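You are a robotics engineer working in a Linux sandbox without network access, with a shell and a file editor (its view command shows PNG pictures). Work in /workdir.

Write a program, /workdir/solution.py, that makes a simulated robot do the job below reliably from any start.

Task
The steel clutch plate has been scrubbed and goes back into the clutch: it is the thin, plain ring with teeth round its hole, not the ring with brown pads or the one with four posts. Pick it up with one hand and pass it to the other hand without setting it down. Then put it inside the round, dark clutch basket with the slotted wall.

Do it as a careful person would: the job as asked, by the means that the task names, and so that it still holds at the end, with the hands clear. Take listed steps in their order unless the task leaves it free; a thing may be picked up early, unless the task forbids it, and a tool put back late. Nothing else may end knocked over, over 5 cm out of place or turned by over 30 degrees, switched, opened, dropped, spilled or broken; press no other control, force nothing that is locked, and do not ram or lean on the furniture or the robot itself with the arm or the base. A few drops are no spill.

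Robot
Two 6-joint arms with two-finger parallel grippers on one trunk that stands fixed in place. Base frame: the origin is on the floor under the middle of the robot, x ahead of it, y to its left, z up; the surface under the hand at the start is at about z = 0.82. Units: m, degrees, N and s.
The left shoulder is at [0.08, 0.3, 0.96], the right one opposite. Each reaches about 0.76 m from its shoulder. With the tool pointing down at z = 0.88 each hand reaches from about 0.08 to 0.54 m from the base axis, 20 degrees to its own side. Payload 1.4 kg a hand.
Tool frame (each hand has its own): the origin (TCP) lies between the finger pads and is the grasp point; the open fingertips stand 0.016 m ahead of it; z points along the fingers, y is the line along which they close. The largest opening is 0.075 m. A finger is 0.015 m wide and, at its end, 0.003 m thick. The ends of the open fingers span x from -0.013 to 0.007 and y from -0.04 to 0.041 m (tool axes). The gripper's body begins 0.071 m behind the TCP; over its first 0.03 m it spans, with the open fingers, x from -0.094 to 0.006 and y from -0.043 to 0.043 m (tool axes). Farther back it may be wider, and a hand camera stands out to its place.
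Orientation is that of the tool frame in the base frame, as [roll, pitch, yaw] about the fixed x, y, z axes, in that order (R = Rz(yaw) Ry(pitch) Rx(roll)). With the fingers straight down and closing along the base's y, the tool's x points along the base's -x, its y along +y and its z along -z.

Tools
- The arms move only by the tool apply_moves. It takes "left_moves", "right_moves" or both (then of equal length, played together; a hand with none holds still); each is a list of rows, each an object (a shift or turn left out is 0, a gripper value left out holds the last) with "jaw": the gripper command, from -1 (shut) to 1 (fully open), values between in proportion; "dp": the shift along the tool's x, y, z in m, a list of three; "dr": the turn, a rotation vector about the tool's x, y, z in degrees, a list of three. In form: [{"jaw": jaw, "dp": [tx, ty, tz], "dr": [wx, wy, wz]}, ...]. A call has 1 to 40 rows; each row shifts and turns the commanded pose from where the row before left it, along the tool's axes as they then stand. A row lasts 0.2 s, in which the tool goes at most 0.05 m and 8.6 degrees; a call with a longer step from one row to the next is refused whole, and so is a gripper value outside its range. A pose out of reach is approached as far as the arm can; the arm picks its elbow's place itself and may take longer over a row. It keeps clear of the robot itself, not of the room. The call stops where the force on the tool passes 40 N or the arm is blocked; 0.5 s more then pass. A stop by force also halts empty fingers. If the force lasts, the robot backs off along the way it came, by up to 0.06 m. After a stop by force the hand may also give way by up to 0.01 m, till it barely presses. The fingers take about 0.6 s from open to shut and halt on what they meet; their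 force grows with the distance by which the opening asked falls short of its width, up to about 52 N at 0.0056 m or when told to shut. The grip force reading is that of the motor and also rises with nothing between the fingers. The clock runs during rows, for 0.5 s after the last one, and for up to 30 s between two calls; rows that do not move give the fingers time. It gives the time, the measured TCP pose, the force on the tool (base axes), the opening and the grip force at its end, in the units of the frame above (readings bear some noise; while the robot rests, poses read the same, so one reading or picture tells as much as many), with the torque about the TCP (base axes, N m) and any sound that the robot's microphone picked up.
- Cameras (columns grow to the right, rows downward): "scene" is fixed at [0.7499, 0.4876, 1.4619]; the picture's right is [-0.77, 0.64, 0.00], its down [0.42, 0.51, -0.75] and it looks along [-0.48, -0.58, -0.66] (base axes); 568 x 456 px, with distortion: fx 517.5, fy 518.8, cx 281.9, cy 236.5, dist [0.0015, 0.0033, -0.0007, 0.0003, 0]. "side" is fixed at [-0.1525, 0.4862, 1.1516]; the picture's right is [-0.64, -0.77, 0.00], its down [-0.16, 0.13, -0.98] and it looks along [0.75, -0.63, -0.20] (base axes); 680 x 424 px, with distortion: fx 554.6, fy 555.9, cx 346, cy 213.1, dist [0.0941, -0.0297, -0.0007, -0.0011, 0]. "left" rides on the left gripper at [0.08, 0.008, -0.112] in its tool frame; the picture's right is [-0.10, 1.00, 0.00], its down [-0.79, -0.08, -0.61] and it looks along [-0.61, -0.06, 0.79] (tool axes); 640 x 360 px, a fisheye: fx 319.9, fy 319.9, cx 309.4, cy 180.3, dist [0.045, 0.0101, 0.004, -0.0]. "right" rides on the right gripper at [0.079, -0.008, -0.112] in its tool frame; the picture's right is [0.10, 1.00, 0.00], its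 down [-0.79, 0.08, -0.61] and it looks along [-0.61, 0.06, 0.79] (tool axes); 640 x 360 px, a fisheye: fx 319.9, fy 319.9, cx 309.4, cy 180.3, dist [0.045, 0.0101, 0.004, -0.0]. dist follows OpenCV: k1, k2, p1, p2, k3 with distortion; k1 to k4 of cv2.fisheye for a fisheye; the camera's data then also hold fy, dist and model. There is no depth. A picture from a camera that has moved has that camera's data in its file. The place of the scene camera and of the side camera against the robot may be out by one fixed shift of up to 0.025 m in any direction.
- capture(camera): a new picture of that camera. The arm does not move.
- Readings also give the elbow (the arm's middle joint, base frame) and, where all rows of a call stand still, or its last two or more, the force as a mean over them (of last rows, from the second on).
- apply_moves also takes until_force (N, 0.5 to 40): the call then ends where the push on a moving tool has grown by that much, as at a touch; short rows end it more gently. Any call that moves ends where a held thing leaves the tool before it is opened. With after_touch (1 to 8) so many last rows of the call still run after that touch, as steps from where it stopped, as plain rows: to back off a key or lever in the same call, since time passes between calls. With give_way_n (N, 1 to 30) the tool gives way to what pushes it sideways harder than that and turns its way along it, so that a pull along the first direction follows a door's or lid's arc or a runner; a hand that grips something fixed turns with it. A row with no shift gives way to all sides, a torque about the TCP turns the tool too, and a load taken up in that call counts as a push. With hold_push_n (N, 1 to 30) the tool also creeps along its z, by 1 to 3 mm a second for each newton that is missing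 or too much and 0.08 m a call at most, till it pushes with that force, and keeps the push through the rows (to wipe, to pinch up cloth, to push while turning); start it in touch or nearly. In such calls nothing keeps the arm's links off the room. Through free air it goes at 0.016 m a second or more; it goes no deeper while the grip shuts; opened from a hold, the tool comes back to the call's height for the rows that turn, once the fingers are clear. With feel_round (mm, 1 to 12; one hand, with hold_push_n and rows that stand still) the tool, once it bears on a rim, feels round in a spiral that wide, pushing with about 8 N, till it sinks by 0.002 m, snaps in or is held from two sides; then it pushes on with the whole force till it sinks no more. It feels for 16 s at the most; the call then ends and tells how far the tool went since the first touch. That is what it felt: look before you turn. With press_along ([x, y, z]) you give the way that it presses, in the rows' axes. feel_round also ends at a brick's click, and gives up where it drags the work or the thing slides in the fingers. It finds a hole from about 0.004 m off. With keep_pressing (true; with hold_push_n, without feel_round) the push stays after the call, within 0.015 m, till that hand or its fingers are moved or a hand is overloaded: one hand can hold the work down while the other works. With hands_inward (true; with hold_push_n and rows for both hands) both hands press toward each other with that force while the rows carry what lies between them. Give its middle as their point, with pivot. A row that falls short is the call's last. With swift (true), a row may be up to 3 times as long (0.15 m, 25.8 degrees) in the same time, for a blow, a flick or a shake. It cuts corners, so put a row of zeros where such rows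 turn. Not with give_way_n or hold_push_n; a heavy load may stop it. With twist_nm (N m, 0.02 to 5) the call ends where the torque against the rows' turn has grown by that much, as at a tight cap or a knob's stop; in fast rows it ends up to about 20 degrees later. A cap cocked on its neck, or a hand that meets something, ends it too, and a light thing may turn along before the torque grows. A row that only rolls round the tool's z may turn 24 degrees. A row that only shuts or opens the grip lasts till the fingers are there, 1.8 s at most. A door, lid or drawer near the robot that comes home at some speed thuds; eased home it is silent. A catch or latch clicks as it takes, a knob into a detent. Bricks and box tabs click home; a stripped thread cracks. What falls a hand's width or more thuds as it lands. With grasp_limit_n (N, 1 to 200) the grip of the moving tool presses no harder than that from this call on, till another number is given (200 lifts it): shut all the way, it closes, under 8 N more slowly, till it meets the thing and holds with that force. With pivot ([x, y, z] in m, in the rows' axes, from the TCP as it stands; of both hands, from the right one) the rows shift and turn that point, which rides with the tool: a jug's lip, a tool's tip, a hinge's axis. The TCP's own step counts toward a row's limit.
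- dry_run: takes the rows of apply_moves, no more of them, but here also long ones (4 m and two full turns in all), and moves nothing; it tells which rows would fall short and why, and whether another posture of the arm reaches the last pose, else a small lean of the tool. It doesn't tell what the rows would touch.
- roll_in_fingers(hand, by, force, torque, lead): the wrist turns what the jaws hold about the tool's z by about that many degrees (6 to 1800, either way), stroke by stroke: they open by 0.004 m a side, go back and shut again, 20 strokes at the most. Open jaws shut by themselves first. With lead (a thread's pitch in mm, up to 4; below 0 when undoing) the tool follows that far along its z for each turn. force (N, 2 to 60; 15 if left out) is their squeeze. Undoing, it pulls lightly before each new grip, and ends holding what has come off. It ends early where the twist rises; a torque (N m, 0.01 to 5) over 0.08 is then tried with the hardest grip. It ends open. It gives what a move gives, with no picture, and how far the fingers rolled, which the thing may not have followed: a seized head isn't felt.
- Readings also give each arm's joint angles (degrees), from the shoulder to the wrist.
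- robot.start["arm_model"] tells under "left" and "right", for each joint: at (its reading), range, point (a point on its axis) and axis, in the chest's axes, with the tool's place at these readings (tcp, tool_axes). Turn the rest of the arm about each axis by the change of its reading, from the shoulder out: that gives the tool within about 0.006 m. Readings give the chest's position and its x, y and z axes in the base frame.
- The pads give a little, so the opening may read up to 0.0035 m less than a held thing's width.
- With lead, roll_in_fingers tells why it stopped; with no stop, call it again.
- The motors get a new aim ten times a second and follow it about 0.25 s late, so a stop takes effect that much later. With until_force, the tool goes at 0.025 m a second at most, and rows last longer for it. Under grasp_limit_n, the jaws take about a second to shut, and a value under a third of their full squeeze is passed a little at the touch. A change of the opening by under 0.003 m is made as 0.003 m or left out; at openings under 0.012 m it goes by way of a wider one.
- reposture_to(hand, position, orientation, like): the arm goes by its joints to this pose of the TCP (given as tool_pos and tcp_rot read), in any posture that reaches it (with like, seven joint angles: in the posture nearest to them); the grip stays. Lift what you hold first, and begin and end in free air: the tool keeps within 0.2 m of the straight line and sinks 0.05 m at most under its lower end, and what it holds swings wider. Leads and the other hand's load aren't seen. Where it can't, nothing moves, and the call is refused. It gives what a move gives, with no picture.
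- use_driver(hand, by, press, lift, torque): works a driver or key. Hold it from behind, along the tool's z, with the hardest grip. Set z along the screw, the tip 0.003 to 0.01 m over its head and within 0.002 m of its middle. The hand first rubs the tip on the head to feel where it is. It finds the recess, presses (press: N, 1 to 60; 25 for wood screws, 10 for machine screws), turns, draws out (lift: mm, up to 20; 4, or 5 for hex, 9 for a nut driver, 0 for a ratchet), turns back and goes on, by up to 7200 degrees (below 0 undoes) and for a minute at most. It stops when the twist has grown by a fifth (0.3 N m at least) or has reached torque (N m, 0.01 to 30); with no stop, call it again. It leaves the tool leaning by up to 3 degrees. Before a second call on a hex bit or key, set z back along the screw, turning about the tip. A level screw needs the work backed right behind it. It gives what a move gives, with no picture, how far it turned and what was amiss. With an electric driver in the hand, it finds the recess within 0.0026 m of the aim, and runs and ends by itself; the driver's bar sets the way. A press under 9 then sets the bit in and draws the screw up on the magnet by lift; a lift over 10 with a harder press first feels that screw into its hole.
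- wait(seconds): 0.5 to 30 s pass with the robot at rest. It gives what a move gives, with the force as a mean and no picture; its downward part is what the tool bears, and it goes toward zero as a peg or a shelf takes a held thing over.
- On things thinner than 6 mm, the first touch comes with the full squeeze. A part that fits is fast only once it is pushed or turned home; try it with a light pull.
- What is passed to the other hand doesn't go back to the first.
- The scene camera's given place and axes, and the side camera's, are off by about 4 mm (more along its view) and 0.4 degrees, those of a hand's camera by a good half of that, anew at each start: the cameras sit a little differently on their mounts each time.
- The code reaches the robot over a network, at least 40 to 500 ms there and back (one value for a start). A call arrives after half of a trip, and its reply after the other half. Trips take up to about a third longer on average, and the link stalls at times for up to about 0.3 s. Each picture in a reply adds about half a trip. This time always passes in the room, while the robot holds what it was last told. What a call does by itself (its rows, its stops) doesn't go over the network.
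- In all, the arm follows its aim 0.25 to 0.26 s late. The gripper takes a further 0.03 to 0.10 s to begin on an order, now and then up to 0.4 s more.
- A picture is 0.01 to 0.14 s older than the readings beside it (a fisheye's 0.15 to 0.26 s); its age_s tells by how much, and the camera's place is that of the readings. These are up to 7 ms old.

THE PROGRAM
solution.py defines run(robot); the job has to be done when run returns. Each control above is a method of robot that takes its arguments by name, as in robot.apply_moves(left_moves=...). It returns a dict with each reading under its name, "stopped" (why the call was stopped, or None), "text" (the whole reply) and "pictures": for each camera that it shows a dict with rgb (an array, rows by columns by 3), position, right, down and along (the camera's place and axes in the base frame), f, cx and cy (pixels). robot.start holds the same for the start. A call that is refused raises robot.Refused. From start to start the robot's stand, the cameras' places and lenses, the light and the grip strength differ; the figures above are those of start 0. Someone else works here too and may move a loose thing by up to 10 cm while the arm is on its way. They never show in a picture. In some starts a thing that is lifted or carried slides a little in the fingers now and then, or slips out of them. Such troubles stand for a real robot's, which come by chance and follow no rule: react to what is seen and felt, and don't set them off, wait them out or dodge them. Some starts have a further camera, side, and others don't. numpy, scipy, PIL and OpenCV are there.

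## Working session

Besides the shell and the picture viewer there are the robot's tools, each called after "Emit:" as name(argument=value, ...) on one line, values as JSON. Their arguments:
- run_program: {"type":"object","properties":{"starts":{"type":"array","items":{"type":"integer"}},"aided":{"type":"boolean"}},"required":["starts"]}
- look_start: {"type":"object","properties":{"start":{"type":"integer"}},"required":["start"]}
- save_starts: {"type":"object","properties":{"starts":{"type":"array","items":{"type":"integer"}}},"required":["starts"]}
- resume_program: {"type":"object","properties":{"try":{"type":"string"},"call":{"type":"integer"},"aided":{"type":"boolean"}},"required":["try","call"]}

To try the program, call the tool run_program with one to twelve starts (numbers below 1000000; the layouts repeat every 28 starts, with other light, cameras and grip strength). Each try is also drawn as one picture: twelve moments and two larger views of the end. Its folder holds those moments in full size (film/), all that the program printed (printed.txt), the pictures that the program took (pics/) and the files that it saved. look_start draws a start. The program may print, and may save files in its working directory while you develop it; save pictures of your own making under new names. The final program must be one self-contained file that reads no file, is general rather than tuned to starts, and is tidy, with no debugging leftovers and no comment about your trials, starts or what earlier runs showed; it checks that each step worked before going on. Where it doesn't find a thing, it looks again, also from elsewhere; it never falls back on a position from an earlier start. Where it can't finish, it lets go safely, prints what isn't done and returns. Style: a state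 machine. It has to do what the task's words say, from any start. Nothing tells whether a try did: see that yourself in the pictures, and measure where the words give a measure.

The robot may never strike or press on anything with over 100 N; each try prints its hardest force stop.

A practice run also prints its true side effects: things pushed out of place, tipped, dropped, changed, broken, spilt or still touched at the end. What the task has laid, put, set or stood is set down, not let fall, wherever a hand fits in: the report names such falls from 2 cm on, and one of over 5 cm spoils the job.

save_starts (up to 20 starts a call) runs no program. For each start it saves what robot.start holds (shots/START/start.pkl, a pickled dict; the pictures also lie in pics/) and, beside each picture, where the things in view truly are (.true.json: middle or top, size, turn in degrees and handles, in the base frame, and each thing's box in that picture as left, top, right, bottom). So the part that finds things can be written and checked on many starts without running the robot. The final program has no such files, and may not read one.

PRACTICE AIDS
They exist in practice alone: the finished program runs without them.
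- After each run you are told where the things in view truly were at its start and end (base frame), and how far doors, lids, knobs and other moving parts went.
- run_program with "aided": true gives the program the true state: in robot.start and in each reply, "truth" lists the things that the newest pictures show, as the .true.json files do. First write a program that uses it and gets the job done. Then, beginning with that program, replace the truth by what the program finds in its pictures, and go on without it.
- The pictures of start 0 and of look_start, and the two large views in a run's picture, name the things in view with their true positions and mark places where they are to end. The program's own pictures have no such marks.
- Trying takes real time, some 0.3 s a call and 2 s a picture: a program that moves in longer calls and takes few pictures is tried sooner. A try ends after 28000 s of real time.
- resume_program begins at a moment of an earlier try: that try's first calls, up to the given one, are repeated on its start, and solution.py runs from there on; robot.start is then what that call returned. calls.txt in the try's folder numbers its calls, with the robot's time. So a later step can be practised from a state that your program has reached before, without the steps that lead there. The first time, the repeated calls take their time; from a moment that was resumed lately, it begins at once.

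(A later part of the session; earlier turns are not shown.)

```bash
cd /workdir; cat dev/rig.py; cat dev/devhook.py dev/build.py dev/show.py
```

```text
from shapes import *


# ---------------------------------------------------------------- the robot

TABLE = 0.82
CLUTTER_TOP = TABLE + 0.065
FULL_OPENING = 0.075
FINGER_AHEAD = 0.016
GRIPPER_HULL = np.array([(0.0, y, FINGER_AHEAD) for y in (-0.04, 0.04)]
                        + [(x, y, z) for x in (-0.09, -0.04, 0.006) for y in (-0.06, 0.0, 0.06) for z in (-0.06, -0.10)]
                        + [(-0.044 + x, y, z) for x, y in ((0.05, 0), (-0.05, 0), (0, 0.05), (0, -0.05))
                           for z in (-0.15, -0.22)]
                        + [(0.095, y, -0.112) for y in (-0.025, 0.025)])


class Setback(Exception):
    """A step did not work; the state machine decides how to go on."""


class Arm:
    """One arm's kinematics, and what is known of its command and its errors."""
    PLAY = np.array([0.2, 0.5, 0.2, 0.2, 0.28, 0.22])

    def __init__(self, name, start):
        self.name = name
        model = start["arm_model"][name]
        self.moving = [i for i, axis in enumerate(model["axis"]) if np.any(axis)]
        chest = Pose(start["chest position"], np.array(start["chest axes"]).T)
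        self.rest = np.array(model["at"])[self.moving]
        self.low, self.high = np.array(model["range"])[self.moving].T
        self.axes = unit(np.array(model["axis"])[self.moving] @ chest.R.T)
        self.points = chest(np.array(model["point"])[self.moving])
        self.rest_tool = chest @ Pose(model["tcp"], np.array(model["tool_axes"]).T)
        self.shoulder = self.points[0]
        self.skew = np.eye(3)
        self.shut = self.engaged = False
        self.held = None
        self.update(start)
        self.forget_command()

    def update(self, reply):
        self.read = Pose(reply[self.name + "_tool_pos"],
                         Rotation.from_euler("xyz", reply[self.name + "_tcp_rot"], degrees=True).as_matrix())
        self.opening = reply[self.name + "_width"]
        self.force = np.array(reply[self.name + "_contact_force"])
        self.joints, _ = self.solve(self.tool, np.array(reply[self.name + "_joint angles"])[self.moving])

    def forget_command(self):
        self.command = self.aim = self.joints
        self.sense = np.zeros(6)

    @property
    def holds(self):
        return self.shut and self.opening > 0.0006

    @property
    def tool(self):
        """The tool's pose, put right for the skew that the hand's camera has shown."""
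        return Pose(self.read.p, self.skew @ self.read.R)

    def forward(self, joints):
        """The tool's pose as it would be read at these joint angles, and its Jacobian."""
        turns = Rotation.from_rotvec(self.axes * np.radians(joints - self.rest)[:, None]).as_matrix()
        link, points, axes = Pose(), [], []
        for point, axis, R in zip(self.points, self.axes, turns):
            points.append(link(point))
            axes.append(link.R @ axis)
            link = link @ Pose(point - R @ point, R)
        tool, axes = link @ self.rest_tool, np.array(axes)
        return tool, np.vstack([np.cross(axes, tool.p - np.array(points)).T, 0.2 * axes.T])

    def pose_at(self, joints):
        tool, _ = self.forward(joints)
        return Pose(tool.p, self.skew @ tool.R)

    def solve(self, pose, seed):
        """The joint angles for a pose, and how many degrees they keep from their ends."""
        joints = np.array(seed, float)
        for _ in range(40):
            tool, J = self.forward(joints)
            miss = np.r_[pose.p - tool.p, 0.2 * rotvec(self.skew.T @ pose.R @ tool.R.T)]
            if np.linalg.norm(miss) < 2e-5:
                return joints, min((joints - self.low).min(), (self.high - joints).min(), joints[2] - 22)
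            step = np.degrees(np.linalg.solve(J.T @ J + 1e-6 * np.eye(6), J.T @ miss))
            joints += step * min(1.0, 20 / np.abs(step).max())
        return joints, -90.0

    def posture(self, pose):
        """Like solve, from a handful of usual postures."""
        seeds = [np.array([10, 30, elbow, wrist, swing, roll])
                 for elbow, wrist, swing in ((80, 50, 90), (130, -55, 40)) for roll in (0, -80, 80)]
        best = self.solve(pose, self.joints)
        for seed in seeds:
            if best[1] < 0:
                best = max(best, self.solve(pose, seed), key=lambda solved: solved[1])
        return best

    def margin(self, poses):
        """The least margin of the joints over a run of poses."""
        joints, least = self.posture(poses[0])
        for pose in poses[1:]:
            if least > 0:
                joints, margin = self.solve(pose, joints)
                least = min(least, margin)
        return least

    def leaned(self, pose):
        """The pose with the fingers leaned away from the shoulder as far as the arm needs to reach it."""
        axis = np.cross(pose.p - self.shoulder, UP)
        poses = (Pose(pose.p, turn(axis, degrees) @ pose.R) for degrees in (0, 4, 8, 12, 17, 24))
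        return next((leaning for leaning in poses if self.posture(leaning)[1] > 2), pose)

    def line(self, joints, goal, pace):
        """Joint angles along the straight way to a pose, or None where it leaves the arm's reach."""
        first = self.pose_at(joints)
        path = []
        for share in eased(*first.gap(goal), pace):
            joints, margin = self.solve(first.toward(goal, share), joints)
            if margin < 0.3:
                return None
            path.append(joints)
        return path

    def swing(self, joints, goal_joints, pace):
        """Joint angles along the way on which all joints turn evenly."""
        marks = [self.pose_at(joints + (goal_joints - joints) * share) for share in np.linspace(0, 1, 7)]
        length, degrees = 6 * np.max([a.gap(b) for a, b in zip(marks, marks[1:])], axis=0)
        return [joints + (goal_joints - joints) * share for share in eased(length, degrees, pace)]

    def rows(self, first, path):
        """Rows for a path from these joint angles, each joint led by the play that friction leaves in it."""
        lead = self.command - first
        self.aim, before = first, self.forward(self.command)[0]
        rows = []
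        for joints in path:
            sense = np.clip(self.sense + (joints - self.aim) / 0.12, -1, 1)
            lead = lead + (sense - self.sense) * self.PLAY
            self.aim, self.sense = joints, sense
            self.command = np.clip(joints + lead, self.low + 0.2, self.high - 0.2)
            after = self.forward(self.command)[0]
            step = before.inv() @ after
            parts = int(max(np.divide(Pose().gap(step), (0.048, 8.4)))) + 1
            for k in range(parts):
                part = Pose().toward(step, k / parts).inv() @ Pose().toward(step, (k + 1) / parts)
                rows.append({"dp": part.p.tolist(), "dr": np.degrees(rotvec(part.R)).tolist()})
            before = after
        return rows

    def hull(self, tool):
        if self.held is None:
            return tool(GRIPPER_HULL)
        return np.vstack([tool(GRIPPER_HULL), Plate.outline(tool @ self.held)])


def eased(length, degrees, pace):
    """Shares of a way, one a row, that start and end gently; pace is in m a row."""
    count = int(1.5 * max(length / pace, degrees / (200 * pace))) + 2
    t = np.arange(1, count + 1) / count
    return t * t * (3 - 2 * t)


class Rig:
    """Both arms and the cameras."""
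    BRISK, STEADY, GENTLE = 0.035, 0.022, 0.008

    def __init__(self, robot):
        self.robot = robot
        self.left, self.right = Arm("left", robot.start), Arm("right", robot.start)
        self.box = None

    def play(self, arm, rows):
        for first in range(0, len(rows), 40):
            try:
                reply = self.robot.apply_moves(**{arm.name + "_moves": rows[first:first + 40]})
            except self.robot.Refused as refusal:
                arm.forget_command()
                raise Setback(f"the {arm.name} arm refused a move: {refusal}")
            self.left.update(reply)
            self.right.update(reply)
            if reply["stopped"] or "out of reach" in reply["text"]:
                arm.forget_command()
                raise Setback(f"the {arm.name} arm stopped short: {reply['stopped'] or 'out of reach'}")

    def set_opening(self, arm, opening, rows=2):
        arm.shut = opening == 0
        arm.held = None
        self.play(arm, [{"jaw": 2 * opening / FULL_OPENING - 1}] * rows)

    def go_straight(self, arm, goal, pace=STEADY, touching=False):
        """Goes along a line. In touch with something it goes on from its last aim, so no push builds up."""
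        first = arm.aim if touching else arm.joints
        path = arm.line(first, goal, pace)
        if path is None:
            raise Setback(f"the {arm.name} arm cannot reach its next pose")
        arm.engaged = True
        self.play(arm, arm.rows(first, path))

    def go_exactly(self, arm, goal, pace=GENTLE, within=0.0018):
        for _ in range(3):
            self.go_straight(arm, goal, pace)
            distance, degrees = arm.tool.gap(goal)
            if distance < within and degrees < 1.2:
                break

    def back_off(self, arm, way, pace=STEADY):
        """Goes this way, or as much of it as the arm reaches."""
        for share in (1.0, 0.8, 0.6, 0.4):
            goal = arm.leaned(arm.pose_at(arm.aim).shifted(way * share))
            if arm.line(arm.aim, goal, pace) is not None:
                self.go_straight(arm, goal, pace, touching=True)
                break
        arm.engaged = False

    def headroom(self, arm, tool):
        """How far the gripper and its load stay above what stands on the table."""
        points = arm.hull(tool)
        tops = np.full(len(points), CLUTTER_TOP)
        if self.box is None:
            tops[:] = TABLE + 0.13
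        else:
            near = (np.abs(self.box.inv()(points)[:, :2]) < np.array([Plate.RADIUS, Box.HALF[1]]) + 0.035).all(1)
            tops[near] = max(CLUTTER_TOP, self.box.p[2] + 0.015)
        return (points[:, 2] - tops).min()

    def travel(self, arm, goal):
        """Goes to a pose over the things on the table, rising first and sinking last as needed."""
        pace = self.BRISK if arm.held is None else self.STEADY
        lifts = (0.03, 0.06, 0.09, 0.13)
        starts = [arm.tool] + [arm.leaned(arm.tool.shifted(UP * lift)) for lift in lifts]
        ends = [goal] + [arm.leaned(goal.shifted(UP * lift)) for lift in lifts]
        best_room, best_path = -0.02, None
        for start, end in sorted(product(starts, ends), key=lambda pair: pair[0].p[2] + pair[1].p[2]):
            if best_room >= 0 or min(self.headroom(arm, start), self.headroom(arm, end)) <= best_room:
                continue
            up = [arm.joints] if start is starts[0] else arm.line(arm.joints, start, pace)
            joints, margin = arm.posture(end)
            down = [] if end is goal else arm.line(joints, goal, pace)
            if margin > 0.3 and up is not None and down is not None:
                across = arm.swing(up[-1], joints, pace)
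                room = min(self.headroom(arm, arm.pose_at(joints)) for joints in across)
                if room > best_room:
                    best_room, best_path = room, up + across + down
        if best_path is None:
            raise Setback(f"the {arm.name} arm has no free way to its next pose")
        arm.engaged = False
        self.play(arm, arm.rows(arm.joints, best_path))

    def picture(self, camera):
        return self.robot.capture(camera=camera)["pictures"][camera]

    def scene_view(self):
        return View(self.picture("scene"))

    def hand_view(self, arm):
        """A new picture from a hand at rest, with its gripper and its load left out."""
        self.play(arm, [{"dp": [0, 0, 0]}])
        picture = dict(self.picture(arm.name))
        picture["position"] = arm.read.p + arm.skew @ (picture["position"] - arm.read.p)
        for key in ("right", "down", "along"):
            picture[key] = arm.skew @ picture[key]
        view = View(picture)
        hide_gripper(view, arm.tool, arm.opening)
        if arm.held is not None:
            view.screen = arm.tool @ arm.held
        return view

    def level(self, arm, pose):
        """Learns the hand's skew from a thing that stands level; gives the thing's pose put right."""
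        fix = Rotation.from_rotvec(np.cross(pose.z, UP)).as_matrix()
        if np.degrees(np.linalg.norm(rotvec(fix @ arm.skew))) > 11:
            return pose
        arm.skew = fix @ arm.skew
        return Pose(arm.read.p + fix @ (pose.p - arm.read.p), fix @ pose.R)


# ================= DEV HOOKS
import pickle, time, traceback
np.set_printoptions(precision=4, suppress=True, linewidth=170)
LOG = {'views': [], 'moves': [], 'fits': []}
def _wrap(name):
    f = globals()[name]
    def g(view, *a, **k):
        r = f(view, *a, **k)
        shape = {'find_plate': Plate, 'find_box': Box}.get(name) or a[0]
        i = getattr(view, 'idx', -1)
        if isinstance(shape, Stack): shape.__name__ = 'Stack'; LOG['stack'] = (shape.plate.p, shape.plate.R)
        LOG['fits'].append((i, name, shape.__name__, None if r is None else (r.p, r.R), None if view.screen is None else (view.screen.p, view.screen.R),
                            [(x.p, x.R) if isinstance(x, Pose) else [(y.p, y.R) for y in x] if isinstance(x, list) else getattr(x, '__name__', x) for x in a], k))
        if r is None: print(f'  v{i} {shape.__name__} NONE')
        else:
            arm = getattr(view, 'arm', None); ex = ''
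            if shape is Plate: ex = f'teeth {Plate.teeth(view, r):.2f} clut {Plate.clutter(view, r):.2f}'
            if shape is Plate and arm is not None:
                l = arm.tool.inv() @ r; ex += f' intool {(l.p*1000).round(1)} n {l.z.round(2)}'
            if shape is Basket and view.screen is not None:
                l = r.inv() @ view.screen; ex = f'plate-in-basket {((view.screen.p-r.p)*1000).round(1)} tilt {angle_between(l.z, UP):.1f}'
            print(f'  v{i} {shape.__name__} {(r.p*1000).round(1)} lean {angle_between(r.z, UP):.1f} sup {np.round(edge_support(view, shape, r), 2)} {ex}')
        return r
    globals()[name] = g
for _n in ('find_plate', 'best_fit'): _wrap(_n)
_pli = plate_lies_in
def plate_lies_in(view, basket):
    st = np.arange(-0.004, 0.0041, 0.001)
    print(f'  v{view.idx} teeth-in-basket', max((round(Plate.teeth(view, basket @ Pose((x, y, 0.0075))), 2), round(x * 1000), round(y * 1000)) for x in st for y in st))
    return _pli(view, basket)
_vinit = View.__init__
def _vi(self, picture):
    _vinit(self, picture); self.idx = len(LOG['views']); LOG['views'].append({'pic': picture})
View.__init__ = _vi
_hv = Rig.hand_view
def _hv2(self, arm, *a, **k):
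    v = _hv(self, arm, *a, **k); v.arm = arm
    LOG['views'][v.idx].update(hand=arm.name, tool=(arm.tool.p, arm.tool.R), opening=arm.opening, skew=arm.skew, joints=arm.joints, free=v.free > .5)
    return v
Rig.hand_view = _hv2
class _Spy:
    def __init__(s, r): s.r = r; s.n = 0; s.start = r.start; s.Refused = r.Refused
    def capture(s, **k): s.n += 1; return s.r.capture(**k)
    def wait(s, **k): s.n += 1; return s.r.wait(**k)
    def apply_moves(s, **k):
        s.n += 1; r = s.r.apply_moves(**k); s.last = r
        if r['stopped'] or 'out of reach' in r['text']: print('  STOP', r['stopped'], [l for l in r['text'].split('\n') if 'reach' in l])
        extra = [l for l in r['text'].split('\n') if not l.startswith(('left_', 'right_', 'time_s', 'chest', 'left joints', 'right joints'))]
        if extra: print('  TEXT', [e[:160] for e in extra])
        return r
_play = Rig.play
def _play2(self, arm, rows):
    q0, s0 = arm.joints.copy(), arm.sense.copy()
    try: return _play(self, arm, rows)
    finally:
        r = getattr(self.robot, 'last', None)
        if r is not None and not (len(rows) == 1 and rows[0] == {'dp': [0, 0, 0]}):
            LOG['moves'].append((arm.name, q0, arm.joints.copy(), arm.command.copy(), arm.sense.copy(), r['time_s']))
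            g = getattr(arm, 'goal', None); e = '' if g is None or 'jaw' in rows[0] else f'err {((arm.tool.p-g.p)*1000).round(1)} {arm.tool.gap(g)[1]:.1f}'
            tr = ''
            print(f"#{self.robot.n} t{r['time_s']} {arm.name[0]} n{len(rows)} {(arm.tool.p*1000).round(0)} {e} F{arm.force.round(0)} w{arm.opening} g{r[arm.name+'_finger_force']}" + (' JAW' if 'jaw' in rows[0] else ''))
Rig.play = _play2
for _n in ('go_straight', 'travel'):
    def _mk(f):
        def g(self, arm, goal, *a, **k):
            arm.goal = goal; return f(self, arm, goal, *a, **k)
        return g
    setattr(Rig, _n, _mk(getattr(Rig, _n)))
import functools
for _n, _f in list(vars(Job).items()):
    if callable(_f) and _n in STATES:
        def _mk2(f, n):
            @functools.wraps(f)
            def g(self, *a, **k):
                print('==', n); return f(self, *a, **k)
            return g
        setattr(Job, _n, _mk2(_f, _n))
_run = run
def run(robot):
    import sys, io
    real = sys.stdout; buf = io.StringIO(); sys.stdout = buf
    try: _run(_Spy(robot))
    except Exception: traceback.print_exc(file=buf)
    finally:
        sys.stdout = real; open('trace.txt', 'w').write(buf.getvalue()); pickle.dump(LOG, open('log.pkl', 'wb'))
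        L = buf.getvalue().split('\n')
        print(' '.join(l[3:] if l.startswith('==') else '[' + l.strip()[:150] + ']' for l in L if l and not l.startswith(('#', '  v'))))
import sys,re
parts=[open(f'/workdir/dev/{n}.py').read() for n in ('vis','shapes','rig','job')]
s=parts[0].rstrip()+'\n'
for p in parts[1:]: s+='\n\n'+re.sub(r'^from \w+ import \*\n+','',p).rstrip()+'\n'
if 'final' not in sys.argv:
    job=parts[3]; st=set(re.findall(r'    def (\w+)\(self\)',job[job.index('# ---- states'):job.index('# ---- finding')]))
    s+=f'\nSTATES={sorted(st)}\n'+open('/workdir/dev/devhook.py').read()
    for x in sys.argv[1:]: s+='\n'+open(x).read()
open('/workdir/solution.py','w').write(s)
import sys,glob
sys.path.insert(0,'/workdir')
from dbg import *
import importlib.util,subprocess,re
src=''.join(re.sub(r'^from \w+ import \*\n+','',open(f'/workdir/dev/{n}.py').read())+'\n' for n in ('vis','shapes','rig','job'))
exec(src)
def load(run):
    return pickle.load(open(folder(run)+'/log.pkl','rb'))
def folder(run):
    run=str(run)
    if ':' in run: a,b=run.split(':'); return f'/workdir/runs/{int(a):03d}_start{b}'
    if run[0]=='s': return sorted(glob.glob(f'/workdir/runs/*_start{run[1:]}'))[-1]
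    return glob.glob(f'/workdir/runs/{int(run):03d}_*')[0]
def getview(L,i):
    d=L['views'][i];v=View(d['pic'])
    if 'hand' in d: hide_gripper(v,Pose(*d['tool']),d['opening'])
    return v
def show(L,ids,cols=3,scale=1):
    ims=[]
    for i in ids:
        v=getview(L,i);items=[]
        for f in L['fits']:
            if f[0]==i:
                if f[4] is not None: v.screen=Pose(*f[4])
                if f[3] is not None: items.append((Stack(Pose(),Pose(*L['stack'])) if f[2]=='Stack' else globals()[f[2]],Pose(*f[3]),{'Stack':(255,255,0),'Plate':(0,255,0),'Box':(255,255,0),'Basket':(0,255,255)}[f[2]]))
        im=draw(v,items,scale=scale,edge_points=edge_points,mask=False);cv2.putText(im,str(i),(5,25),0,.8,(0,0,255),2);ims.append(im)
    sheet(ims,cols)
if __name__=='__main__':
    L=load(sys.argv[1]);ids=[int(x) for x in sys.argv[2].split(',')] if len(sys.argv)>2 and sys.argv[2]!='all' else [i for i,d in enumerate(L['views']) if 'hand' in d]
    show(L,ids,int(sys.argv[3]) if len(sys.argv)>3 else 3,float(sys.argv[4]) if len(sys.argv)>4 else 1)
```

```bash
cd /workdir; head -c 29000 dev/job.py
```

```text
from rig import *


# ---------------------------------------------------------------- poses of the job

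GRIP_DEPTH = 0.009
LOOKOUTS = ((0.42, -12), (0.38, -45), (0.32, 20), (0.54, -30), (0.24, -25))
DESCENT = ((28, 0.048), (28, 0.020), (27, 0.004), (22, 0.001), (16, -0.002))


def tipped(bearing, degrees):
    """Straight up, tipped toward a bearing."""
    return UP * np.cos(np.radians(degrees)) + heading(bearing) * np.sin(np.radians(degrees))


def bearing_of(v):
    return np.degrees(np.arctan2(v[1], v[0]))


def viewpoint(arm, point, distance=0.13):
    """A tool pose from which the hand's camera sees a point clear of the fingers and their load, or None."""
    bearing = bearing_of(point - arm.shoulder)
    aside = 0.0 if arm.held is None else -0.09 * np.sign(arm.held.p[1])
    for pitch in (10, 18, 26, 34, 42, 50):
        R = axes_from(-tipped(bearing + 180, pitch), heading(bearing + 90))
        pose = Pose(point - R @ (0.07 - 0.37 * (distance + 0.112), aside, distance), R)
        if arm.posture(pose)[1] > 5:
            return pose
    return None


def lookout(arm, reach, bearing):
    """A point of the table by its reach and its bearing outward from the arm's shoulder."""
    point = arm.shoulder + reach * heading(bearing * np.sign(arm.shoulder[1]))
    return Pose((point[0], point[1], TABLE))


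def pinch_grip(plate, box, side, skew, pitch):
    """The tool pose that takes the plate by its faces where it overhangs a long side of the carton."""
    outward = side * box.x
    R = axes_from(tipped(bearing_of(-outward) + skew, 90 + pitch), -UP)
    beyond = max(0.0, np.dot(box.p - plate.p, outward))
    tip = plate.p + outward * (0.037 + beyond) + UP * 0.04 * np.sin(np.radians(pitch))
    return Pose(tip - R[:, 2] * FINGER_AHEAD, R)


def wall_grip(plate, outward, depth, side=1):
    """The tool pose with one finger in the hole and one outside, the tips this far through;
    the plate's middle lies on this side of the tool's y."""
    R = axes_from(-plate.z, -side * outward)
    finger_middle = 0.001 - 0.46 * depth
    return Pose(plate.p - R @ (finger_middle, side * Plate.WALL_MIDDLE, FINGER_AHEAD - depth), R)


def held_by_wall(arm, plate):
    """The plate's pose in the tool's frame: z toward the hand, y away from the fingers."""
    local = arm.tool.inv() @ plate
    return Pose(local.p, axes_from(-local.z * np.sign(local.z[2]), (0, local.p[1], 0)))


def meetings(pinched):
    """Ways to pass the plate: its pose for the giver, its pose for the taker and the taker's side of it."""
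    if pinched:
        for middle in ((0.42, 0.02, 0.97), (0.44, 0.02, 0.97), (0.42, -0.01, 0.97)):
            plate = Pose(middle, axes_from(tipped(-135, 30), heading(-60)))
            yield plate, plate, heading(-70)
    else:
        for middle in ((0.42, 0.04, 0.99), (0.42, 0.0, 0.99), (0.45, 0.02, 0.99)):
            for spin in range(0, 360, 30):
                plate = Pose(middle, axes_from(heading(90), turn(heading(90), spin) @ UP))
                yield plate, Pose(middle, axes_from(-plate.z, plate.y)), plate.y


def in_basket(basket, bearing, tilt, height):
    """The plate tilted in the basket, which leaves room for a finger at its high side: that side
    at a bearing, its low edge over the floor by height."""
    R = axes_from(tipped(bearing + 180, tilt), -heading(bearing))
    rise = Basket.FLOOR + height + Plate.THICKNESS / 2 + Plate.RADIUS * np.sin(np.radians(tilt))
    return Pose(basket.p - heading(bearing) * 0.004 + UP * rise, R)


# ---------------------------------------------------------------- the job

class Job:
    """The state machine: each state is a method that returns the next one, or None at the end."""
    MOST_SETBACKS = 12

    def __init__(self, robot):
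        self.rig = Rig(robot)
        self.giver, self.taker = self.rig.left, self.rig.right
        self.plate = self.basket = self.resting = None
        self.way_in = self.outward = self.side = self.basket_view = None
        self.passed = False

    def run(self):
        state, setbacks = self.survey, 0
        while state:
            try:
                state = state()
            except Setback as setback:
                print(f"Setback: {setback}.")
                setbacks += 1
                state = self.regroup if setbacks < self.MOST_SETBACKS else self.give_up

    # ---- states

    def survey(self):
        """Finds the basket before the plate is touched."""
        view = self.rig.scene_view()
        self.plate = self.spot_plate(view)
        self.basket = self.spot_basket(view)
        self.seek_basket()
        return self.locate_plate

    def locate_plate(self):
        rig, arm = self.rig, self.fetcher
        self.plate = self.seek(arm, self.plate, self.spot_plate, self.inspect_plate, "plate")
        on_box = rig.box is not None and np.linalg.norm(self.plate.p - rig.box.p) < 0.04
        self.way_in = self.plan_pinch() if on_box and not self.passed else None
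        return self.pinch if self.way_in else self.pick_by_wall

    def pinch(self):
        """Takes the plate by its faces where it overhangs the carton."""
        rig, arm = self.rig, self.giver
        rig.set_opening(arm, FULL_OPENING)
        first = self.approach(0.085, 0.05)
        rig.travel(arm, first @ Pose((first.inv()(self.plate.p)[0] + 0.027, 0, 0)))
        self.follow_box(0.024)
        rig.go_straight(arm, self.approach(0.03, 0.05))
        self.follow_box(0.006)
        rig.go_straight(arm, self.approach(0.012, 0.035), rig.GENTLE)
        rig.go_exactly(arm, self.approach(0.0, 0.0), within=0.0025)
        rig.set_opening(arm, 0.0, 4)
        if not arm.holds or arm.opening > 0.005:
            rig.set_opening(arm, FULL_OPENING)
            raise Setback("the fingers did not close on the plate")
        arm.held = Pose(arm.tool.inv()(self.plate.p) * (1, 0, 1), axes_from((0, -1, 0), (0, 0, 1)))
        self.resting = arm.tool @ arm.held
        rig.back_off(arm, UP * 0.04, rig.GENTLE)
        self.require_hold(arm)
        return self.offer

    def pick_by_wall(self):
        """Takes a lying plate from above, one fingertip in its hole and one outside."""
        rig, arm = self.rig, self.fetcher
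        outward, side = self.plan_wall_pick(arm)

        def grip(standoff):
            return wall_grip(self.plate, outward, 0.002, side).shifted(self.plate.z * standoff)

        rig.set_opening(arm, 0.05)
        rig.travel(arm, grip(0.07) @ Pose((0.015, 0, 0)))
        self.follow_plate(arm, 0.03, 6)
        rig.go_straight(arm, grip(0.025))
        self.follow_plate(arm, 0.012, 3)
        rig.go_exactly(arm, grip(0.009))
        self.follow_plate(arm, 0.008, 2)
        rig.go_straight(arm, grip(-0.006), rig.GENTLE)
        self.close_on_wall(arm)
        self.resting = arm.tool @ arm.held
        rig.back_off(arm, UP * 0.06, rig.GENTLE)
        self.follow_load(arm)
        return self.locate_basket if self.passed else self.offer

    def offer(self):
        """Holds the plate out where both hands reach it."""
        giver, taker = self.giver, self.taker
        best = None
        for given, taken, outward in meetings(giver.opening < 0.01):
            hold = given @ giver.held.inv()
            for side in (1, -1):
                grip = wall_grip(taken, outward, GRIP_DEPTH, side)
                margin = min(giver.margin([hold, hold.shifted(-hold.z * 0.05)]),
                             taker.margin([grip, grip.shifted(-grip.z * 0.085)]), 8)
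                if best is None or margin > best[0]:
                    best = (margin, hold, taken, outward, side)
        _, hold, self.plate, self.outward, self.side = best
        self.rig.travel(giver, hold)
        self.require_hold(giver)
        return self.take

    def take(self):
        """The other hand grips the held plate by its wall."""
        rig, arm = self.rig, self.taker

        def grip(standoff):
            return wall_grip(self.plate, self.outward, GRIP_DEPTH, self.side).shifted(self.plate.z * standoff)

        rig.set_opening(arm, 0.054)
        rig.travel(arm, grip(0.085) @ Pose((0.015, 0, 0)))
        self.follow_plate(arm, 0.045, 10)
        self.require_hold(self.giver)
        rig.go_straight(arm, grip(0.028))
        self.follow_plate(arm, 0.015, 5)
        for _ in range(4):
            rig.go_straight(arm, grip(0.0), rig.GENTLE)
            self.follow_plate(arm, 0.01, 4)
            if (np.abs(arm.tool.inv()(grip(0.0).p)) < (0.003, 0.004, 0.002)).all():
                break
        self.require_hold(self.giver)
        self.close_on_wall(arm)
        return self.hand_over

    def hand_over(self):
        """The first hand lets go and leaves."""
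        rig, giver = self.rig, self.giver
        rig.set_opening(giver, 0.03 if giver.opening < 0.01 else 0.05, 3)
        self.require_hold(self.taker)
        self.passed = True
        self.resting = Pose((*self.plate.p[:2], TABLE + GRIP_DEPTH), axes_from(UP, heading(110)))
        rig.back_off(giver, -giver.tool.z * 0.055)
        self.park(giver)
        self.require_hold(self.taker)
        return self.locate_basket

    def locate_basket(self):
        self.seek_basket()
        self.require_hold(self.taker)
        return self.lower

    def lower(self):
        """Brings the tilted plate's low edge down to the basket's floor and lowers its high side."""
        rig, arm = self.rig, self.taker
        ahead = bearing_of(self.basket.p - arm.shoulder)

        def step(bearing, tilt, height):
            return in_basket(self.basket, bearing, tilt, height) @ arm.held.inv()

        bearing = max((ahead + swing for swing in (-15, -30, 0, 15, -45, 30, -60, 45, -75, 60)),
                      key=lambda bearing: min(8, arm.margin([step(bearing, *stage) for stage in DESCENT])))
        rig.travel(arm, step(bearing, DESCENT[0][0], 0.062))
        self.follow_basket(0.012)
        for tilt, height in DESCENT:
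            if height > 0.002:
                rig.go_exactly(arm, step(bearing, tilt, height))
            else:
                rig.go_straight(arm, step(bearing, tilt, height), rig.GENTLE, touching=True)
            self.follow_basket(0.006)
        offset = (arm.tool @ arm.held).p - self.basket.p
        if np.hypot(*offset[:2]) > 0.009 or offset[2] > Basket.FLOOR + 0.023:
            raise Setback("the plate did not go down to the basket's floor")
        return self.release

    def release(self):
        rig, arm = self.rig, self.taker
        self.plate = arm.tool @ arm.held
        rig.set_opening(arm, arm.opening + 0.006, 4)
        rig.back_off(arm, unit(UP - arm.tool.z) * 0.06, rig.GENTLE)
        return self.verify

    def verify(self):
        """Looks whether the plate lies on the basket's floor."""
        for _ in range(2):
            view = self.seek_basket()
            if plate_lies_in(view, self.basket):
                print("Done: the plate was passed from hand to hand and lies flat in the basket.")
                return None
        return self.locate_plate

    def regroup(self):
        """Backs the hands out of their work and goes on from what they hold."""
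        rig = self.rig
        if self.giver.holds and self.taker.holds:
            return self.hand_over
        for arm in (self.taker, self.giver):
            if arm.held is not None and not arm.holds:
                self.plate = Pose((*(arm.tool @ arm.held).p[:2], TABLE))
                arm.held = None
            if arm.engaged:
                rig.back_off(arm, (UP if arm.holds else -arm.tool.z) * 0.06)
        if self.giver.holds:
            return self.offer
        if self.basket is None:
            return self.survey
        self.passed |= self.taker.holds
        self.park(self.giver if self.passed else self.taker)
        if self.taker.holds:
            return self.locate_basket
        return self.verify if self.passed else self.locate_plate

    def give_up(self):
        """Puts down what a hand holds, clears the hands and tells what is left to do."""
        rig = self.rig
        for arm in (self.giver, self.taker):
            with suppress(Setback):
                if arm.holds and not (arm is self.giver and self.taker.holds):
                    goal = self.resting @ arm.held.inv()
                    rig.travel(arm, goal.shifted(UP * 0.04))
                    rig.go_straight(arm, goal.shifted(-UP * 0.005), rig.GENTLE)
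                if arm.shut:
                    rig.set_opening(arm, arm.opening + 0.02)
                if arm.engaged:
                    rig.back_off(arm, -arm.tool.z * 0.06)
        left_to_do = "put in the basket" if self.passed else "passed to the other hand or put in the basket"
        print(f"Not done: the plate has not been {left_to_do}.")
        return None

    # ---- finding things

    @property
    def fetcher(self):
        """The hand that may pick the plate up: once passed, it does not go back."""
        return self.taker if self.passed else self.giver

    def seek(self, arm, hint, spot, inspect, name):
        """Looks closely at each likely place till inspect finds the thing there."""
        for guess in self.leads(arm, hint, spot):
            poses = (viewpoint(arm, guess.p + UP * 0.01, distance) for distance in (0.13, 0.17, 0.21))
            pose = next((pose for pose in poses if pose and self.rig.headroom(arm, pose) > -0.01), None)
            if pose is not None:
                self.rig.travel(arm, pose)
                found = inspect(arm, self.rig.hand_view(arm), guess)
                if found is not None:
                    return found
        raise Setback(f"the {name} is nowhere to be seen")

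    def leads(self, arm, hint, spot):
        """Likely places: the last known one, then what wide views from more and more places suggest."""
        rig = self.rig
        if hint is not None:
            yield hint
            yield from filter(None, [spot(rig.scene_view())])
        for reach, bearing in LOOKOUTS:
            rig.travel(arm, viewpoint(arm, lookout(arm, reach, bearing).p, 0.22))
            yield from filter(None, [spot(rig.hand_view(arm))])
            yield from filter(None, [spot(rig.scene_view())])

    @staticmethod
    def spot_plate(view):
        lean = 0.4 if view.fixed else 6
        return find_plate(view, Pose((0.5, 0.05, TABLE)), (0.3, 0.5), np.arange(-0.02, 0.16, 0.025), lean, 8)

    @staticmethod
    def spot_basket(view):
        lean = 0.4 if view.fixed else 5
        return find_basket(view, Pose((0.5, 0.0, TABLE)), (0.25, 0.45), (-0.02, 0, 0.02), lean, 4)

    def inspect_plate(self, arm, view, guess):
        rig = self.rig
        plate = find_plate(view, Pose(guess.p), (0.13, 0.13), (-0.04, -0.02, 0, 0.02, 0.04), 6)
        if plate is None or plate.p[2] < TABLE + 0.07:
            return plate
        box = find_box(view, plate, 2)
        if box is None:
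            return plate
        rig.box = rig.level(arm, box)
        return rig.box @ box.inv() @ plate

    def inspect_basket(self, arm, view, guess):
        basket = find_basket(view, Pose(guess.p, axes_from(UP, guess.y)), (0.13, 0.13), (-0.02, 0, 0.02), 5, 5)
        self.basket_view = view
        return basket and self.rig.level(arm, basket)

    def seek_basket(self):
        self.basket = self.seek(self.taker, self.basket, self.spot_basket, self.inspect_basket, "basket")
        return self.basket_view

    # ---- keeping track at close range

    def pinch_reach(self, way_in, pitch):
        """The pinch's pose if the arm reaches it and the way to it, else None."""
        grip = pinch_grip(self.plate, self.rig.box, *way_in, pitch)
        joints, margin = self.giver.solve(grip, (-10, 35, 135, -75, 40, 90))
        before = grip.shifted(UP * 0.012 - grip.z * 0.035)
        return grip if margin > 2 and self.giver.solve(before, joints)[1] > 2 else None

    def plan_pinch(self):
        """The carton's side and the skew at which the fingers can come in most level."""
        plans = [(pitch + 0.03 * abs(skew) + 3 * (skew > 0), pitch, (side, skew))
                 for pitch in (0, 2, 4, 6) for skew in (0, -15, -30, -40, -46, 15, 30) for side in (1, -1)]
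        return next((way_in for _, pitch, way_in in sorted(plans) if self.pinch_reach(way_in, pitch)), None)

    def approach(self, above, behind):
        for pitch in range(0, 14):
            grip = self.pinch_reach(self.way_in, pitch)
            if grip is not None:
                return grip.shifted(UP * above - grip.z * behind)
        raise Setback("the plate's overhang is out of reach")

    def plan_wall_pick(self, arm):
        """The side of the ring to grip and the hand's way round: within reach, high, and clear of things."""
        best, best_merit = None, -np.inf
        for outward in heading(np.arange(0.0, 360.0, 20.0)):
            for side in (1, -1):
                grip = wall_grip(self.plate, outward, 0.002, side)
                margin = arm.margin([grip, grip.shifted(-grip.z * 0.07)])
                merit = 0.002 * min(margin, 12) + min(self.clearance(grip), 0.04) + grip.p[2]
                if margin > 2 and merit > best_merit:
                    best, best_merit = (outward, side), merit
        if best is None:
            raise Setback(f"the plate lies out of the {arm.name} hand's reach")
        return best

    def clearance(self, tool):
        """How far the open gripper stays from the carton and the basket."""
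        fingers = np.vstack([(FINGER + (0, 0.025, 0)) * (1, side, 1) for side in (-1, 1)])
        points = tool(np.vstack([fingers, (fingers + fingers[2]) / 2, GRIPPER_HULL]))
        local = self.basket.inv()(points)
        gaps = np.maximum(np.hypot(local[:, 0], local[:, 1]) - Basket.OUTER, local[:, 2] - Basket.HEIGHT)
        if self.rig.box is not None:
            local = self.rig.box.inv()(points) + UP * Box.HALF[2]
            gaps = np.minimum(gaps, (np.abs(local) - Box.HALF).max(1))
        return gaps.min()

    def follow_box(self, spread):
        rig, arm = self.rig, self.giver
        stack = Stack(rig.box, self.plate)
        box = find_again(rig.hand_view(arm), stack, rig.box, spread, 5, 0.58, 0.3)
        if box is None:
            rig.box = None
            raise Setback("the carton is not where it was")
        rig.box = rig.level(arm, box)
        self.plate = rig.box @ stack.plate

    def follow_plate(self, arm, spread, lean):
        view = self.rig.hand_view(arm)
        heights = np.linspace(-0.7, 0.7, 5) * spread
        plate = find_plate(view, self.plate, (spread, spread), heights, lean, bare_hole=False)
        if plate is None:
            raise Setback("the plate is not where it should be")
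        self.plate = view.screen = plate
        return view

    def follow_load(self, arm):
        """Sees how the plate now sits in a grip on its wall."""
        self.require_hold(arm)
        self.plate = arm.tool @ arm.held
        view = self.follow_plate(arm, 0.015, 8)
        arm.held = held_by_wall(arm, self.plate)
        return view

    def follow_basket(self, spread):
        basket = find_again(self.follow_load(self.taker), Basket, self.basket, spread, 2, 0.52, 0.15)
        if basket is None:
            raise Setback("the basket is not where it was")
        self.basket = self.rig.level(self.taker, basket)

    def close_on_wall(self, arm):
        self.rig.set_opening(arm, 0.0, 4)
        if not 0.025 < arm.opening < 0.042:
            self.rig.set_opening(arm, 0.05)
            raise Setback(f"the {arm.name} hand did not close on the plate's wall")
        arm.held = held_by_wall(arm, self.plate)

    def require_hold(self, arm):
        if not arm.holds:
            raise Setback(f"the plate has left the {arm.name} hand")

    def park(self, arm):
        self.rig.travel(arm, viewpoint(arm, lookout(arm, 0.36, 0).p, 0.2))


def run(robot):
    Job(robot).run()
```

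```bash
cd /workdir; tail -c +29001 dev/job.py
```

```text
(no output)
```

```bash
cd /workdir; ls runs; cat runs/010_start16/trace.txt | cut -c1-200; cat dev/dbg.py
```

```text
003_start0
004_start0
005_start0
006_start0
006_start1
007_start0
007_start1
008_start0
008_start1
008_start2
008_start3
009_start10
009_start3
009_start4
009_start5
009_start6
009_start7
009_start8
009_start9
010_start11
010_start12
010_start13
010_start14
010_start15
010_start16
010_start17
010_start4
== survey
  v0 Plate [571.6 180.2 933.7] lean 0.2 sup [0.84 1.  ] teeth 0.31 clut 0.00
  v0 Basket [ 529.9 -168.1  827.9] lean 0.0 sup [0.74 1.  ] 
#2 t5.8 r n16 [ 490. -179.  963.] err [0.7 0.6 0.6] 0.5 F[5. 1. 3.] w0.075 g0.0
  v1 Basket [ 541.6 -146.6  822. ] lean 2.7 sup [0.64 0.98] 
== locate_plate
#5 t11.5 l n14 [ 499.  196. 1051.] err [ 0.2 -1.1 -0.8] 0.3 F[0. 0. 0.] w0.075 g0.0
  v2 Plate [572.  193.8 929.2] lean 0.5 sup [0.82 1.  ] teeth 0.57 clut 0.00 intool [ -9.9  14.9 140.6] n [-0.43  0.   -0.9 ]
  v2 Box [572.  194.  928.1] lean 1.4 sup [0.83 0.51] 
== pinch
#8 t13.9 l n2 [ 500.  196. 1051.]  F[0. 1. 1.] w0.075 g0.1 JAW
#9 t21.3 l n31 [ 479.  238. 1014.] err [-2.2 -0.2  1.6] 0.3 F[ 1. -1. -0.] w0.075 g0.1
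  v3 Stack [568.7 203.  930.4] lean 2.4 sup [0.82 0.75] 
#12 t24.4 l n5 [479. 242. 959.] err [-0.2 -0.7 -1.4] 0.6 F[ 0. -0.  4.] w0.075 g0.0
  v4 Stack [568.5 199.8 928.2] lean 0.3 sup [0.75 0.93] 
#15 t27.4 l n6 [491. 233. 942.] err [-1.5  0.3 -0.2] 0.1 F[-2.  0.  2.] w0.075 g0.0
#16 t29.9 l n9 [520. 210. 931.] err [ 1.  -0.3  1.3] 0.3 F[-5.  0.  4.] w0.075 g0.0
#17 t31.7 l n4 [521. 210. 930.]  F[-2.  1.  1.] w0.0011 g58.2 JAW
#18 t34.1 l n9 [521. 210. 964.] err [ 1.2 -0.8 -5.6] 0.8 F[ 2.  0. -4.] w0.0011 g57.7
== offer
#19 t39.7 l n24 [378.  47. 964.] err [0.  1.2 0.8] 0.3 F[ 3.  0. -3.] w0.0011 g58.4
== take
#20 t40.9 r n2 [ 490. -178.  962.]  F[-5. -2. -2.] w0.054 g0.0 JAW
#21 t44.1 r n10 [ 389.  -55. 1032.] err [ 0.1 -2.8 -2. ] 0.3 F[4. 1. 2.] w0.054 g0.0
  v5 Plate [420.   29.  974.1] lean 32.8 sup [0.72 0.87] teeth 0.43 clut 0.09 intool [-24.8  50.9  90.6] n [ 0.05 -0.01 -1.  ]
#24 t47.0 r n6 [421. -20. 996.] err [-0.4 -0.8  1.4] 0.3 F[-3. -2. -0.] w0.054 g0.2
  v6 Plate [418.8  28.  974.2] lean 31.7 sup [0.77 0.88] teeth 0.71 clut 0.07 intool [-1.8 39.  35.6] n [-0.03 -0.03 -1.  ]
#27 t50.1 r n7 [430.  -9. 971.] err [-0.6  0.4  0.8] 0.6 F[-8. -6. -3.] w0.054 g0.0
  v7 Plate [420.1  26.9 973.3] lean 32.0 sup [0.72 0.84] teeth 0.56 clut 0.07 intool [-3.2 36.5  8.5] n [-0.   -0.01 -1.  ]
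#30 t52.9 r n4 [431.  -9. 971.]  F[-4. -4. -1.] w0.0295 g57.6 JAW
== hand_over
#31 t54.3 l n3 [379.  46. 966.]  F[ 2.  0. -1.] w0.0301 g0.0 JAW
#32 t56.0 l n5 [350.  91. 975.] err [1.5 0.3 5.7] 1.5 F[ 4. -2. -3.] w0.0301 g0.1
#33 t61.1 l n22 [ 336.  299. 1007.] err [-4.4 -0.7 -2.5] 0.8 F[-7.  0. -4.] w0.0301 g0.1
== locate_basket
#34 t64.4 r n11 [468. -74. 953.] err [ 0.8  0.3 -1.6] 0.6 F[-5. -2. -1.] w0.0296 g58.1
  v8 Basket [ 533.1 -145.1  820.2] lean 0.9 sup [0.6  0.99] plate-in-basket [-72.3 107.3 124.9] tilt 9.0
== lower
#37 t73.0 r n29 [ 553. -148.  934.] err [-3.9  0.6 -5.7] 1.2 F[6. 2. 0.] w0.0296 g58.0
  v9 Plate [ 525.7 -145.9  906.1] lean 28.4 sup [0.89 0.73] teeth 0.58 clut 0.30 intool [-3.3 36.9 12. ] n [ 0.08  0.01 -1.  ]
  v9 Basket [ 532.7 -146.3  827.8] lean 0.7 sup [0.64 0.42] plate-in-basket [-7.   0.4 78.3] tilt 28.7
#40 t76.5 r n7 [ 556. -146.  939.] err [-0.   0.6  3.4] 0.7 F[-7. -5.  0.] w0.0296 g57.5
#41 t77.5 r n2 [ 556. -146.  935.] err [-0.1  0.2 -0.3] 0.1 F[-4. -2. -1.] w0.0296 g57.2
  v10 Plate [ 529.3 -146.3  908.5] lean 27.9 sup [0.93 0.73] teeth 0.78 clut 0.21 intool [-1.7 36.  11.2] n [ 0.09  0.01 -1.  ]
  v10 Basket [ 533.6 -133.5  806.4] lean 0.2 sup [0.64 0.21] plate-in-basket [ -4.4 -12.8 102.1] tilt 27.9
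#44 t81.6 r n11 [ 558. -138.  891.] err [ 2.  -4.1  6. ] 1.1 F[ 0. -0.  2.] w0.0296 g58.0
#45 t82.8 r n3 [ 559. -137.  888.] err [ 2.8 -3.3  3. ] 1.2 F[4. 1. 2.] w0.0296 g58.4
#46 t84.1 r n3 [ 558. -136.  885.] err [ 1.2 -2.   0.2] 0.4 F[-2. -4.  1.] w0.0296 g57.9
  v11 Plate [ 531.3 -136.2  858.2] lean 28.5 sup [0.89 0.72] teeth 0.69 clut 0.20 intool [-1.6 35.7 11.4] n [ 0.17  0.01 -0.98]
  v11 Basket NONE
Setback: the basket is not where it was.
== regroup
#49 t87.2 r n6 [ 552. -128.  930.] err [ -3.8   5.7 -14.4] 2.0 F[ 0. -1. -0.] w0.0296 g58.3
#50 t88.5 l n3 [ 339.  301. 1009.] err [-1.2  0.9  0. ] 0.3 F[-3.  0. -3.] w0.0301 g0.2
== locate_basket
#51 t96.0 r n32 [466. -63. 946.] err [ 1.2 -0.2  5.2] 1.0 F[-0. -0.  0.] w0.0296 g57.8
  v12 Basket [ 529.3 -137.4  820.4] lean 0.7 sup [0.63 1.  ] plate-in-basket [-72.1 109.2 114.7] tilt 20.6
== lower
#54 t104.6 r n29 [ 550. -137.  938.] err [-1.6 -0.  -3.3] 1.3 F[1. 1. 0.] w0.0296 g57.6
  v13 Plate [ 522.6 -138.7  911.9] lean 27.3 sup [0.96 0.73] teeth 0.82 clut 0.18 intool [-1.5 36.1 11.5] n [ 0.17  0.01 -0.99]
  v13 Basket [ 532.2 -133.2  805.4] lean 0.7 sup [0.78 0.18] plate-in-basket [ -9.6  -5.5 106.5] tilt 27.4
#57 t108.1 r n7 [ 555. -133.  914.] err [-0.5  0.   2.5] 0.7 F[-2. -1. -1.] w0.0296 g58.0
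#58 t109.1 r n2 [ 555. -133.  912.] err [-0.1 -0.2  0.2] 0.2 F[-6. -3.  0.] w0.0296 g57.6
  v14 Plate [ 528.7 -135.   885.4] lean 27.8 sup [0.95 0.73] teeth 0.89 clut 0.19 intool [-1.7 35.9 11.6] n [ 0.17  0.01 -0.99]
  v14 Basket [ 529.3 -140.2  825.5] lean 0.6 sup [0.68 0.52] plate-in-basket [-0.5  5.3 59.9] tilt 27.3
#61 t111.6 r n3 [ 552. -137.  898.] err [ 1.3  0.9 -6.4] 0.9 F[6. 4. 0.] w0.0296 g58.4
#62 t112.8 r n3 [ 552. -139.  907.] err [ 0.8 -0.6  2.4] 0.5 F[9. 5. 0.] w0.0296 g58.1
#63 t114.1 r n2 [ 550. -136.  904.] err [-0.3  1.6 -0.2] 0.4 F[2. 0. 1.] w0.0296 g57.9
  v15 Plate [ 524.7 -139.3  877.9] lean 28.5 sup [0.87 0.73] teeth 0.81 clut 0.23 intool [-1.4 36.  11.3] n [ 0.17  0.02 -0.99]
  v15 Basket [ 528.1 -138.9  827. ] lean 0.3 sup [0.7  0.54] plate-in-basket [-3.4 -0.4 50.9] tilt 28.7
#66 t117.0 r n5 [ 549. -138.  890.] err [-2.5 -1.7  2.3] 0.2 F[-6. -3.  0.] w0.0296 g58.0
#67 t118.0 r n2 [ 551. -137.  889.] err [-0.8 -0.4  0.7] 0.2 F[-5. -3.  0.] w0.0296 g57.9
  v16 Plate [ 523.9 -139.   862.8] lean 27.7 sup [0.86 0.72] teeth 0.67 clut 0.16 intool [-1.6 35.6 11.3] n [ 0.18  0.03 -0.98]
  v16 Basket [ 528.6 -139.1  826.4] lean 0.2 sup [0.71 0.61] plate-in-basket [-4.7  0.1 36.4] tilt 27.7
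#70 t121.3 r n7 [ 555. -136.  879.] err [1.3 0.9 1.6] 0.5 F[-10.  -6.  -0.] w0.0296 g58.0
  v17 Plate [ 526.5 -139.   856.1] lean 22.4 sup [0.82 0.73] teeth 0.68 clut 0.24 intool [-1.6 35.3 10.9] n [ 0.17  0.03 -0.98]
  v17 Basket [ 529.1 -139.6  825.6] lean 0.5 sup [0.68 0.67] plate-in-basket [-2.5  0.6 30.5] tilt 22.2
#73 t124.7 r n7 [ 558. -136.  867.] err [2.  1.  2.2] 0.8 F[-9. -4.  0.] w0.0296 g57.8
  v18 Plate [ 527.4 -138.8  847.8] lean 17.2 sup [0.8  0.73] teeth 0.82 clut 0.21 intool [-1.2 35.  10.2] n [ 0.15  0.03 -0.99]
  v18 Basket [ 529.3 -139.2  824.6] lean 0.3 sup [0.72 0.68] plate-in-basket [-2.   0.4 23.2] tilt 17.4
== release
#76 t127.4 r n4 [ 557. -137.  869.]  F[-7. -3. -0.] w0.0356 g0.0 JAW
#77 t130.7 r n13 [ 550. -132.  924.] err [2.3 0.6 0.2] 0.5 F[ 5.  2. -1.] w0.0356 g0.0
== verify
#78 t135.7 r n19 [ 490. -153.  961.] err [-0.3 -0.5  1.5] 0.4 F[6. 2. 1.] w0.0356 g0.0
  v19 Basket [ 532.7 -144.3  820.7] lean 0.8 sup [0.7  0.91] 
  v19 teeth-in-basket (0.77, 0, 3)
Done: the plate was passed from hand to hand and lies flat in the basket.
import sys,pickle,json,glob,time
import numpy as np,cv2
np.set_printoptions(precision=4,suppress=True,linewidth=170)
def draw(view,items,scale=2,gamma=.7,mask=True,edge_points=None):
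    im=(255*(view.data['rgb'][...,::-1]/255.)**gamma).astype('u1')
    if mask: im[view.free<.5]=im[view.free<.5]*np.array([1,.6,.6])
    im=cv2.resize(im,None,fx=scale,fy=scale,interpolation=cv2.INTER_CUBIC)
    for shape,pose,col in items:
        for u in edge_points(view,shape,pose)[1]: cv2.circle(im,tuple(np.round(((u+.5)*scale-.5)*8).astype(int).tolist()),6,col,-1,cv2.LINE_AA,3)
    return im
def sheet(ims,cols,path='/tmp/a.png'):
    h=max(i.shape[0] for i in ims);w=max(i.shape[1] for i in ims)
    ims=[cv2.copyMakeBorder(i,0,h-i.shape[0],0,w-i.shape[1],0) for i in ims]
    ims+=[np.zeros_like(ims[0])]*(-len(ims)%cols)
    cv2.imwrite(path,np.vstack([np.hstack(ims[i:i+cols]) for i in range(0,len(ims),cols)]))
def truth(s):
    th={}
    for f in glob.glob(f'/workdir/shots/{s}/pics/*.true.json'):
        for t in json.load(open(f))['things']:
            if 'centre' in t: th[t['name']]=np.array(t['centre'])
    return th
def start(s): return pickle.load(open(f'/workdir/shots/{s}/start.pkl','rb'))
```

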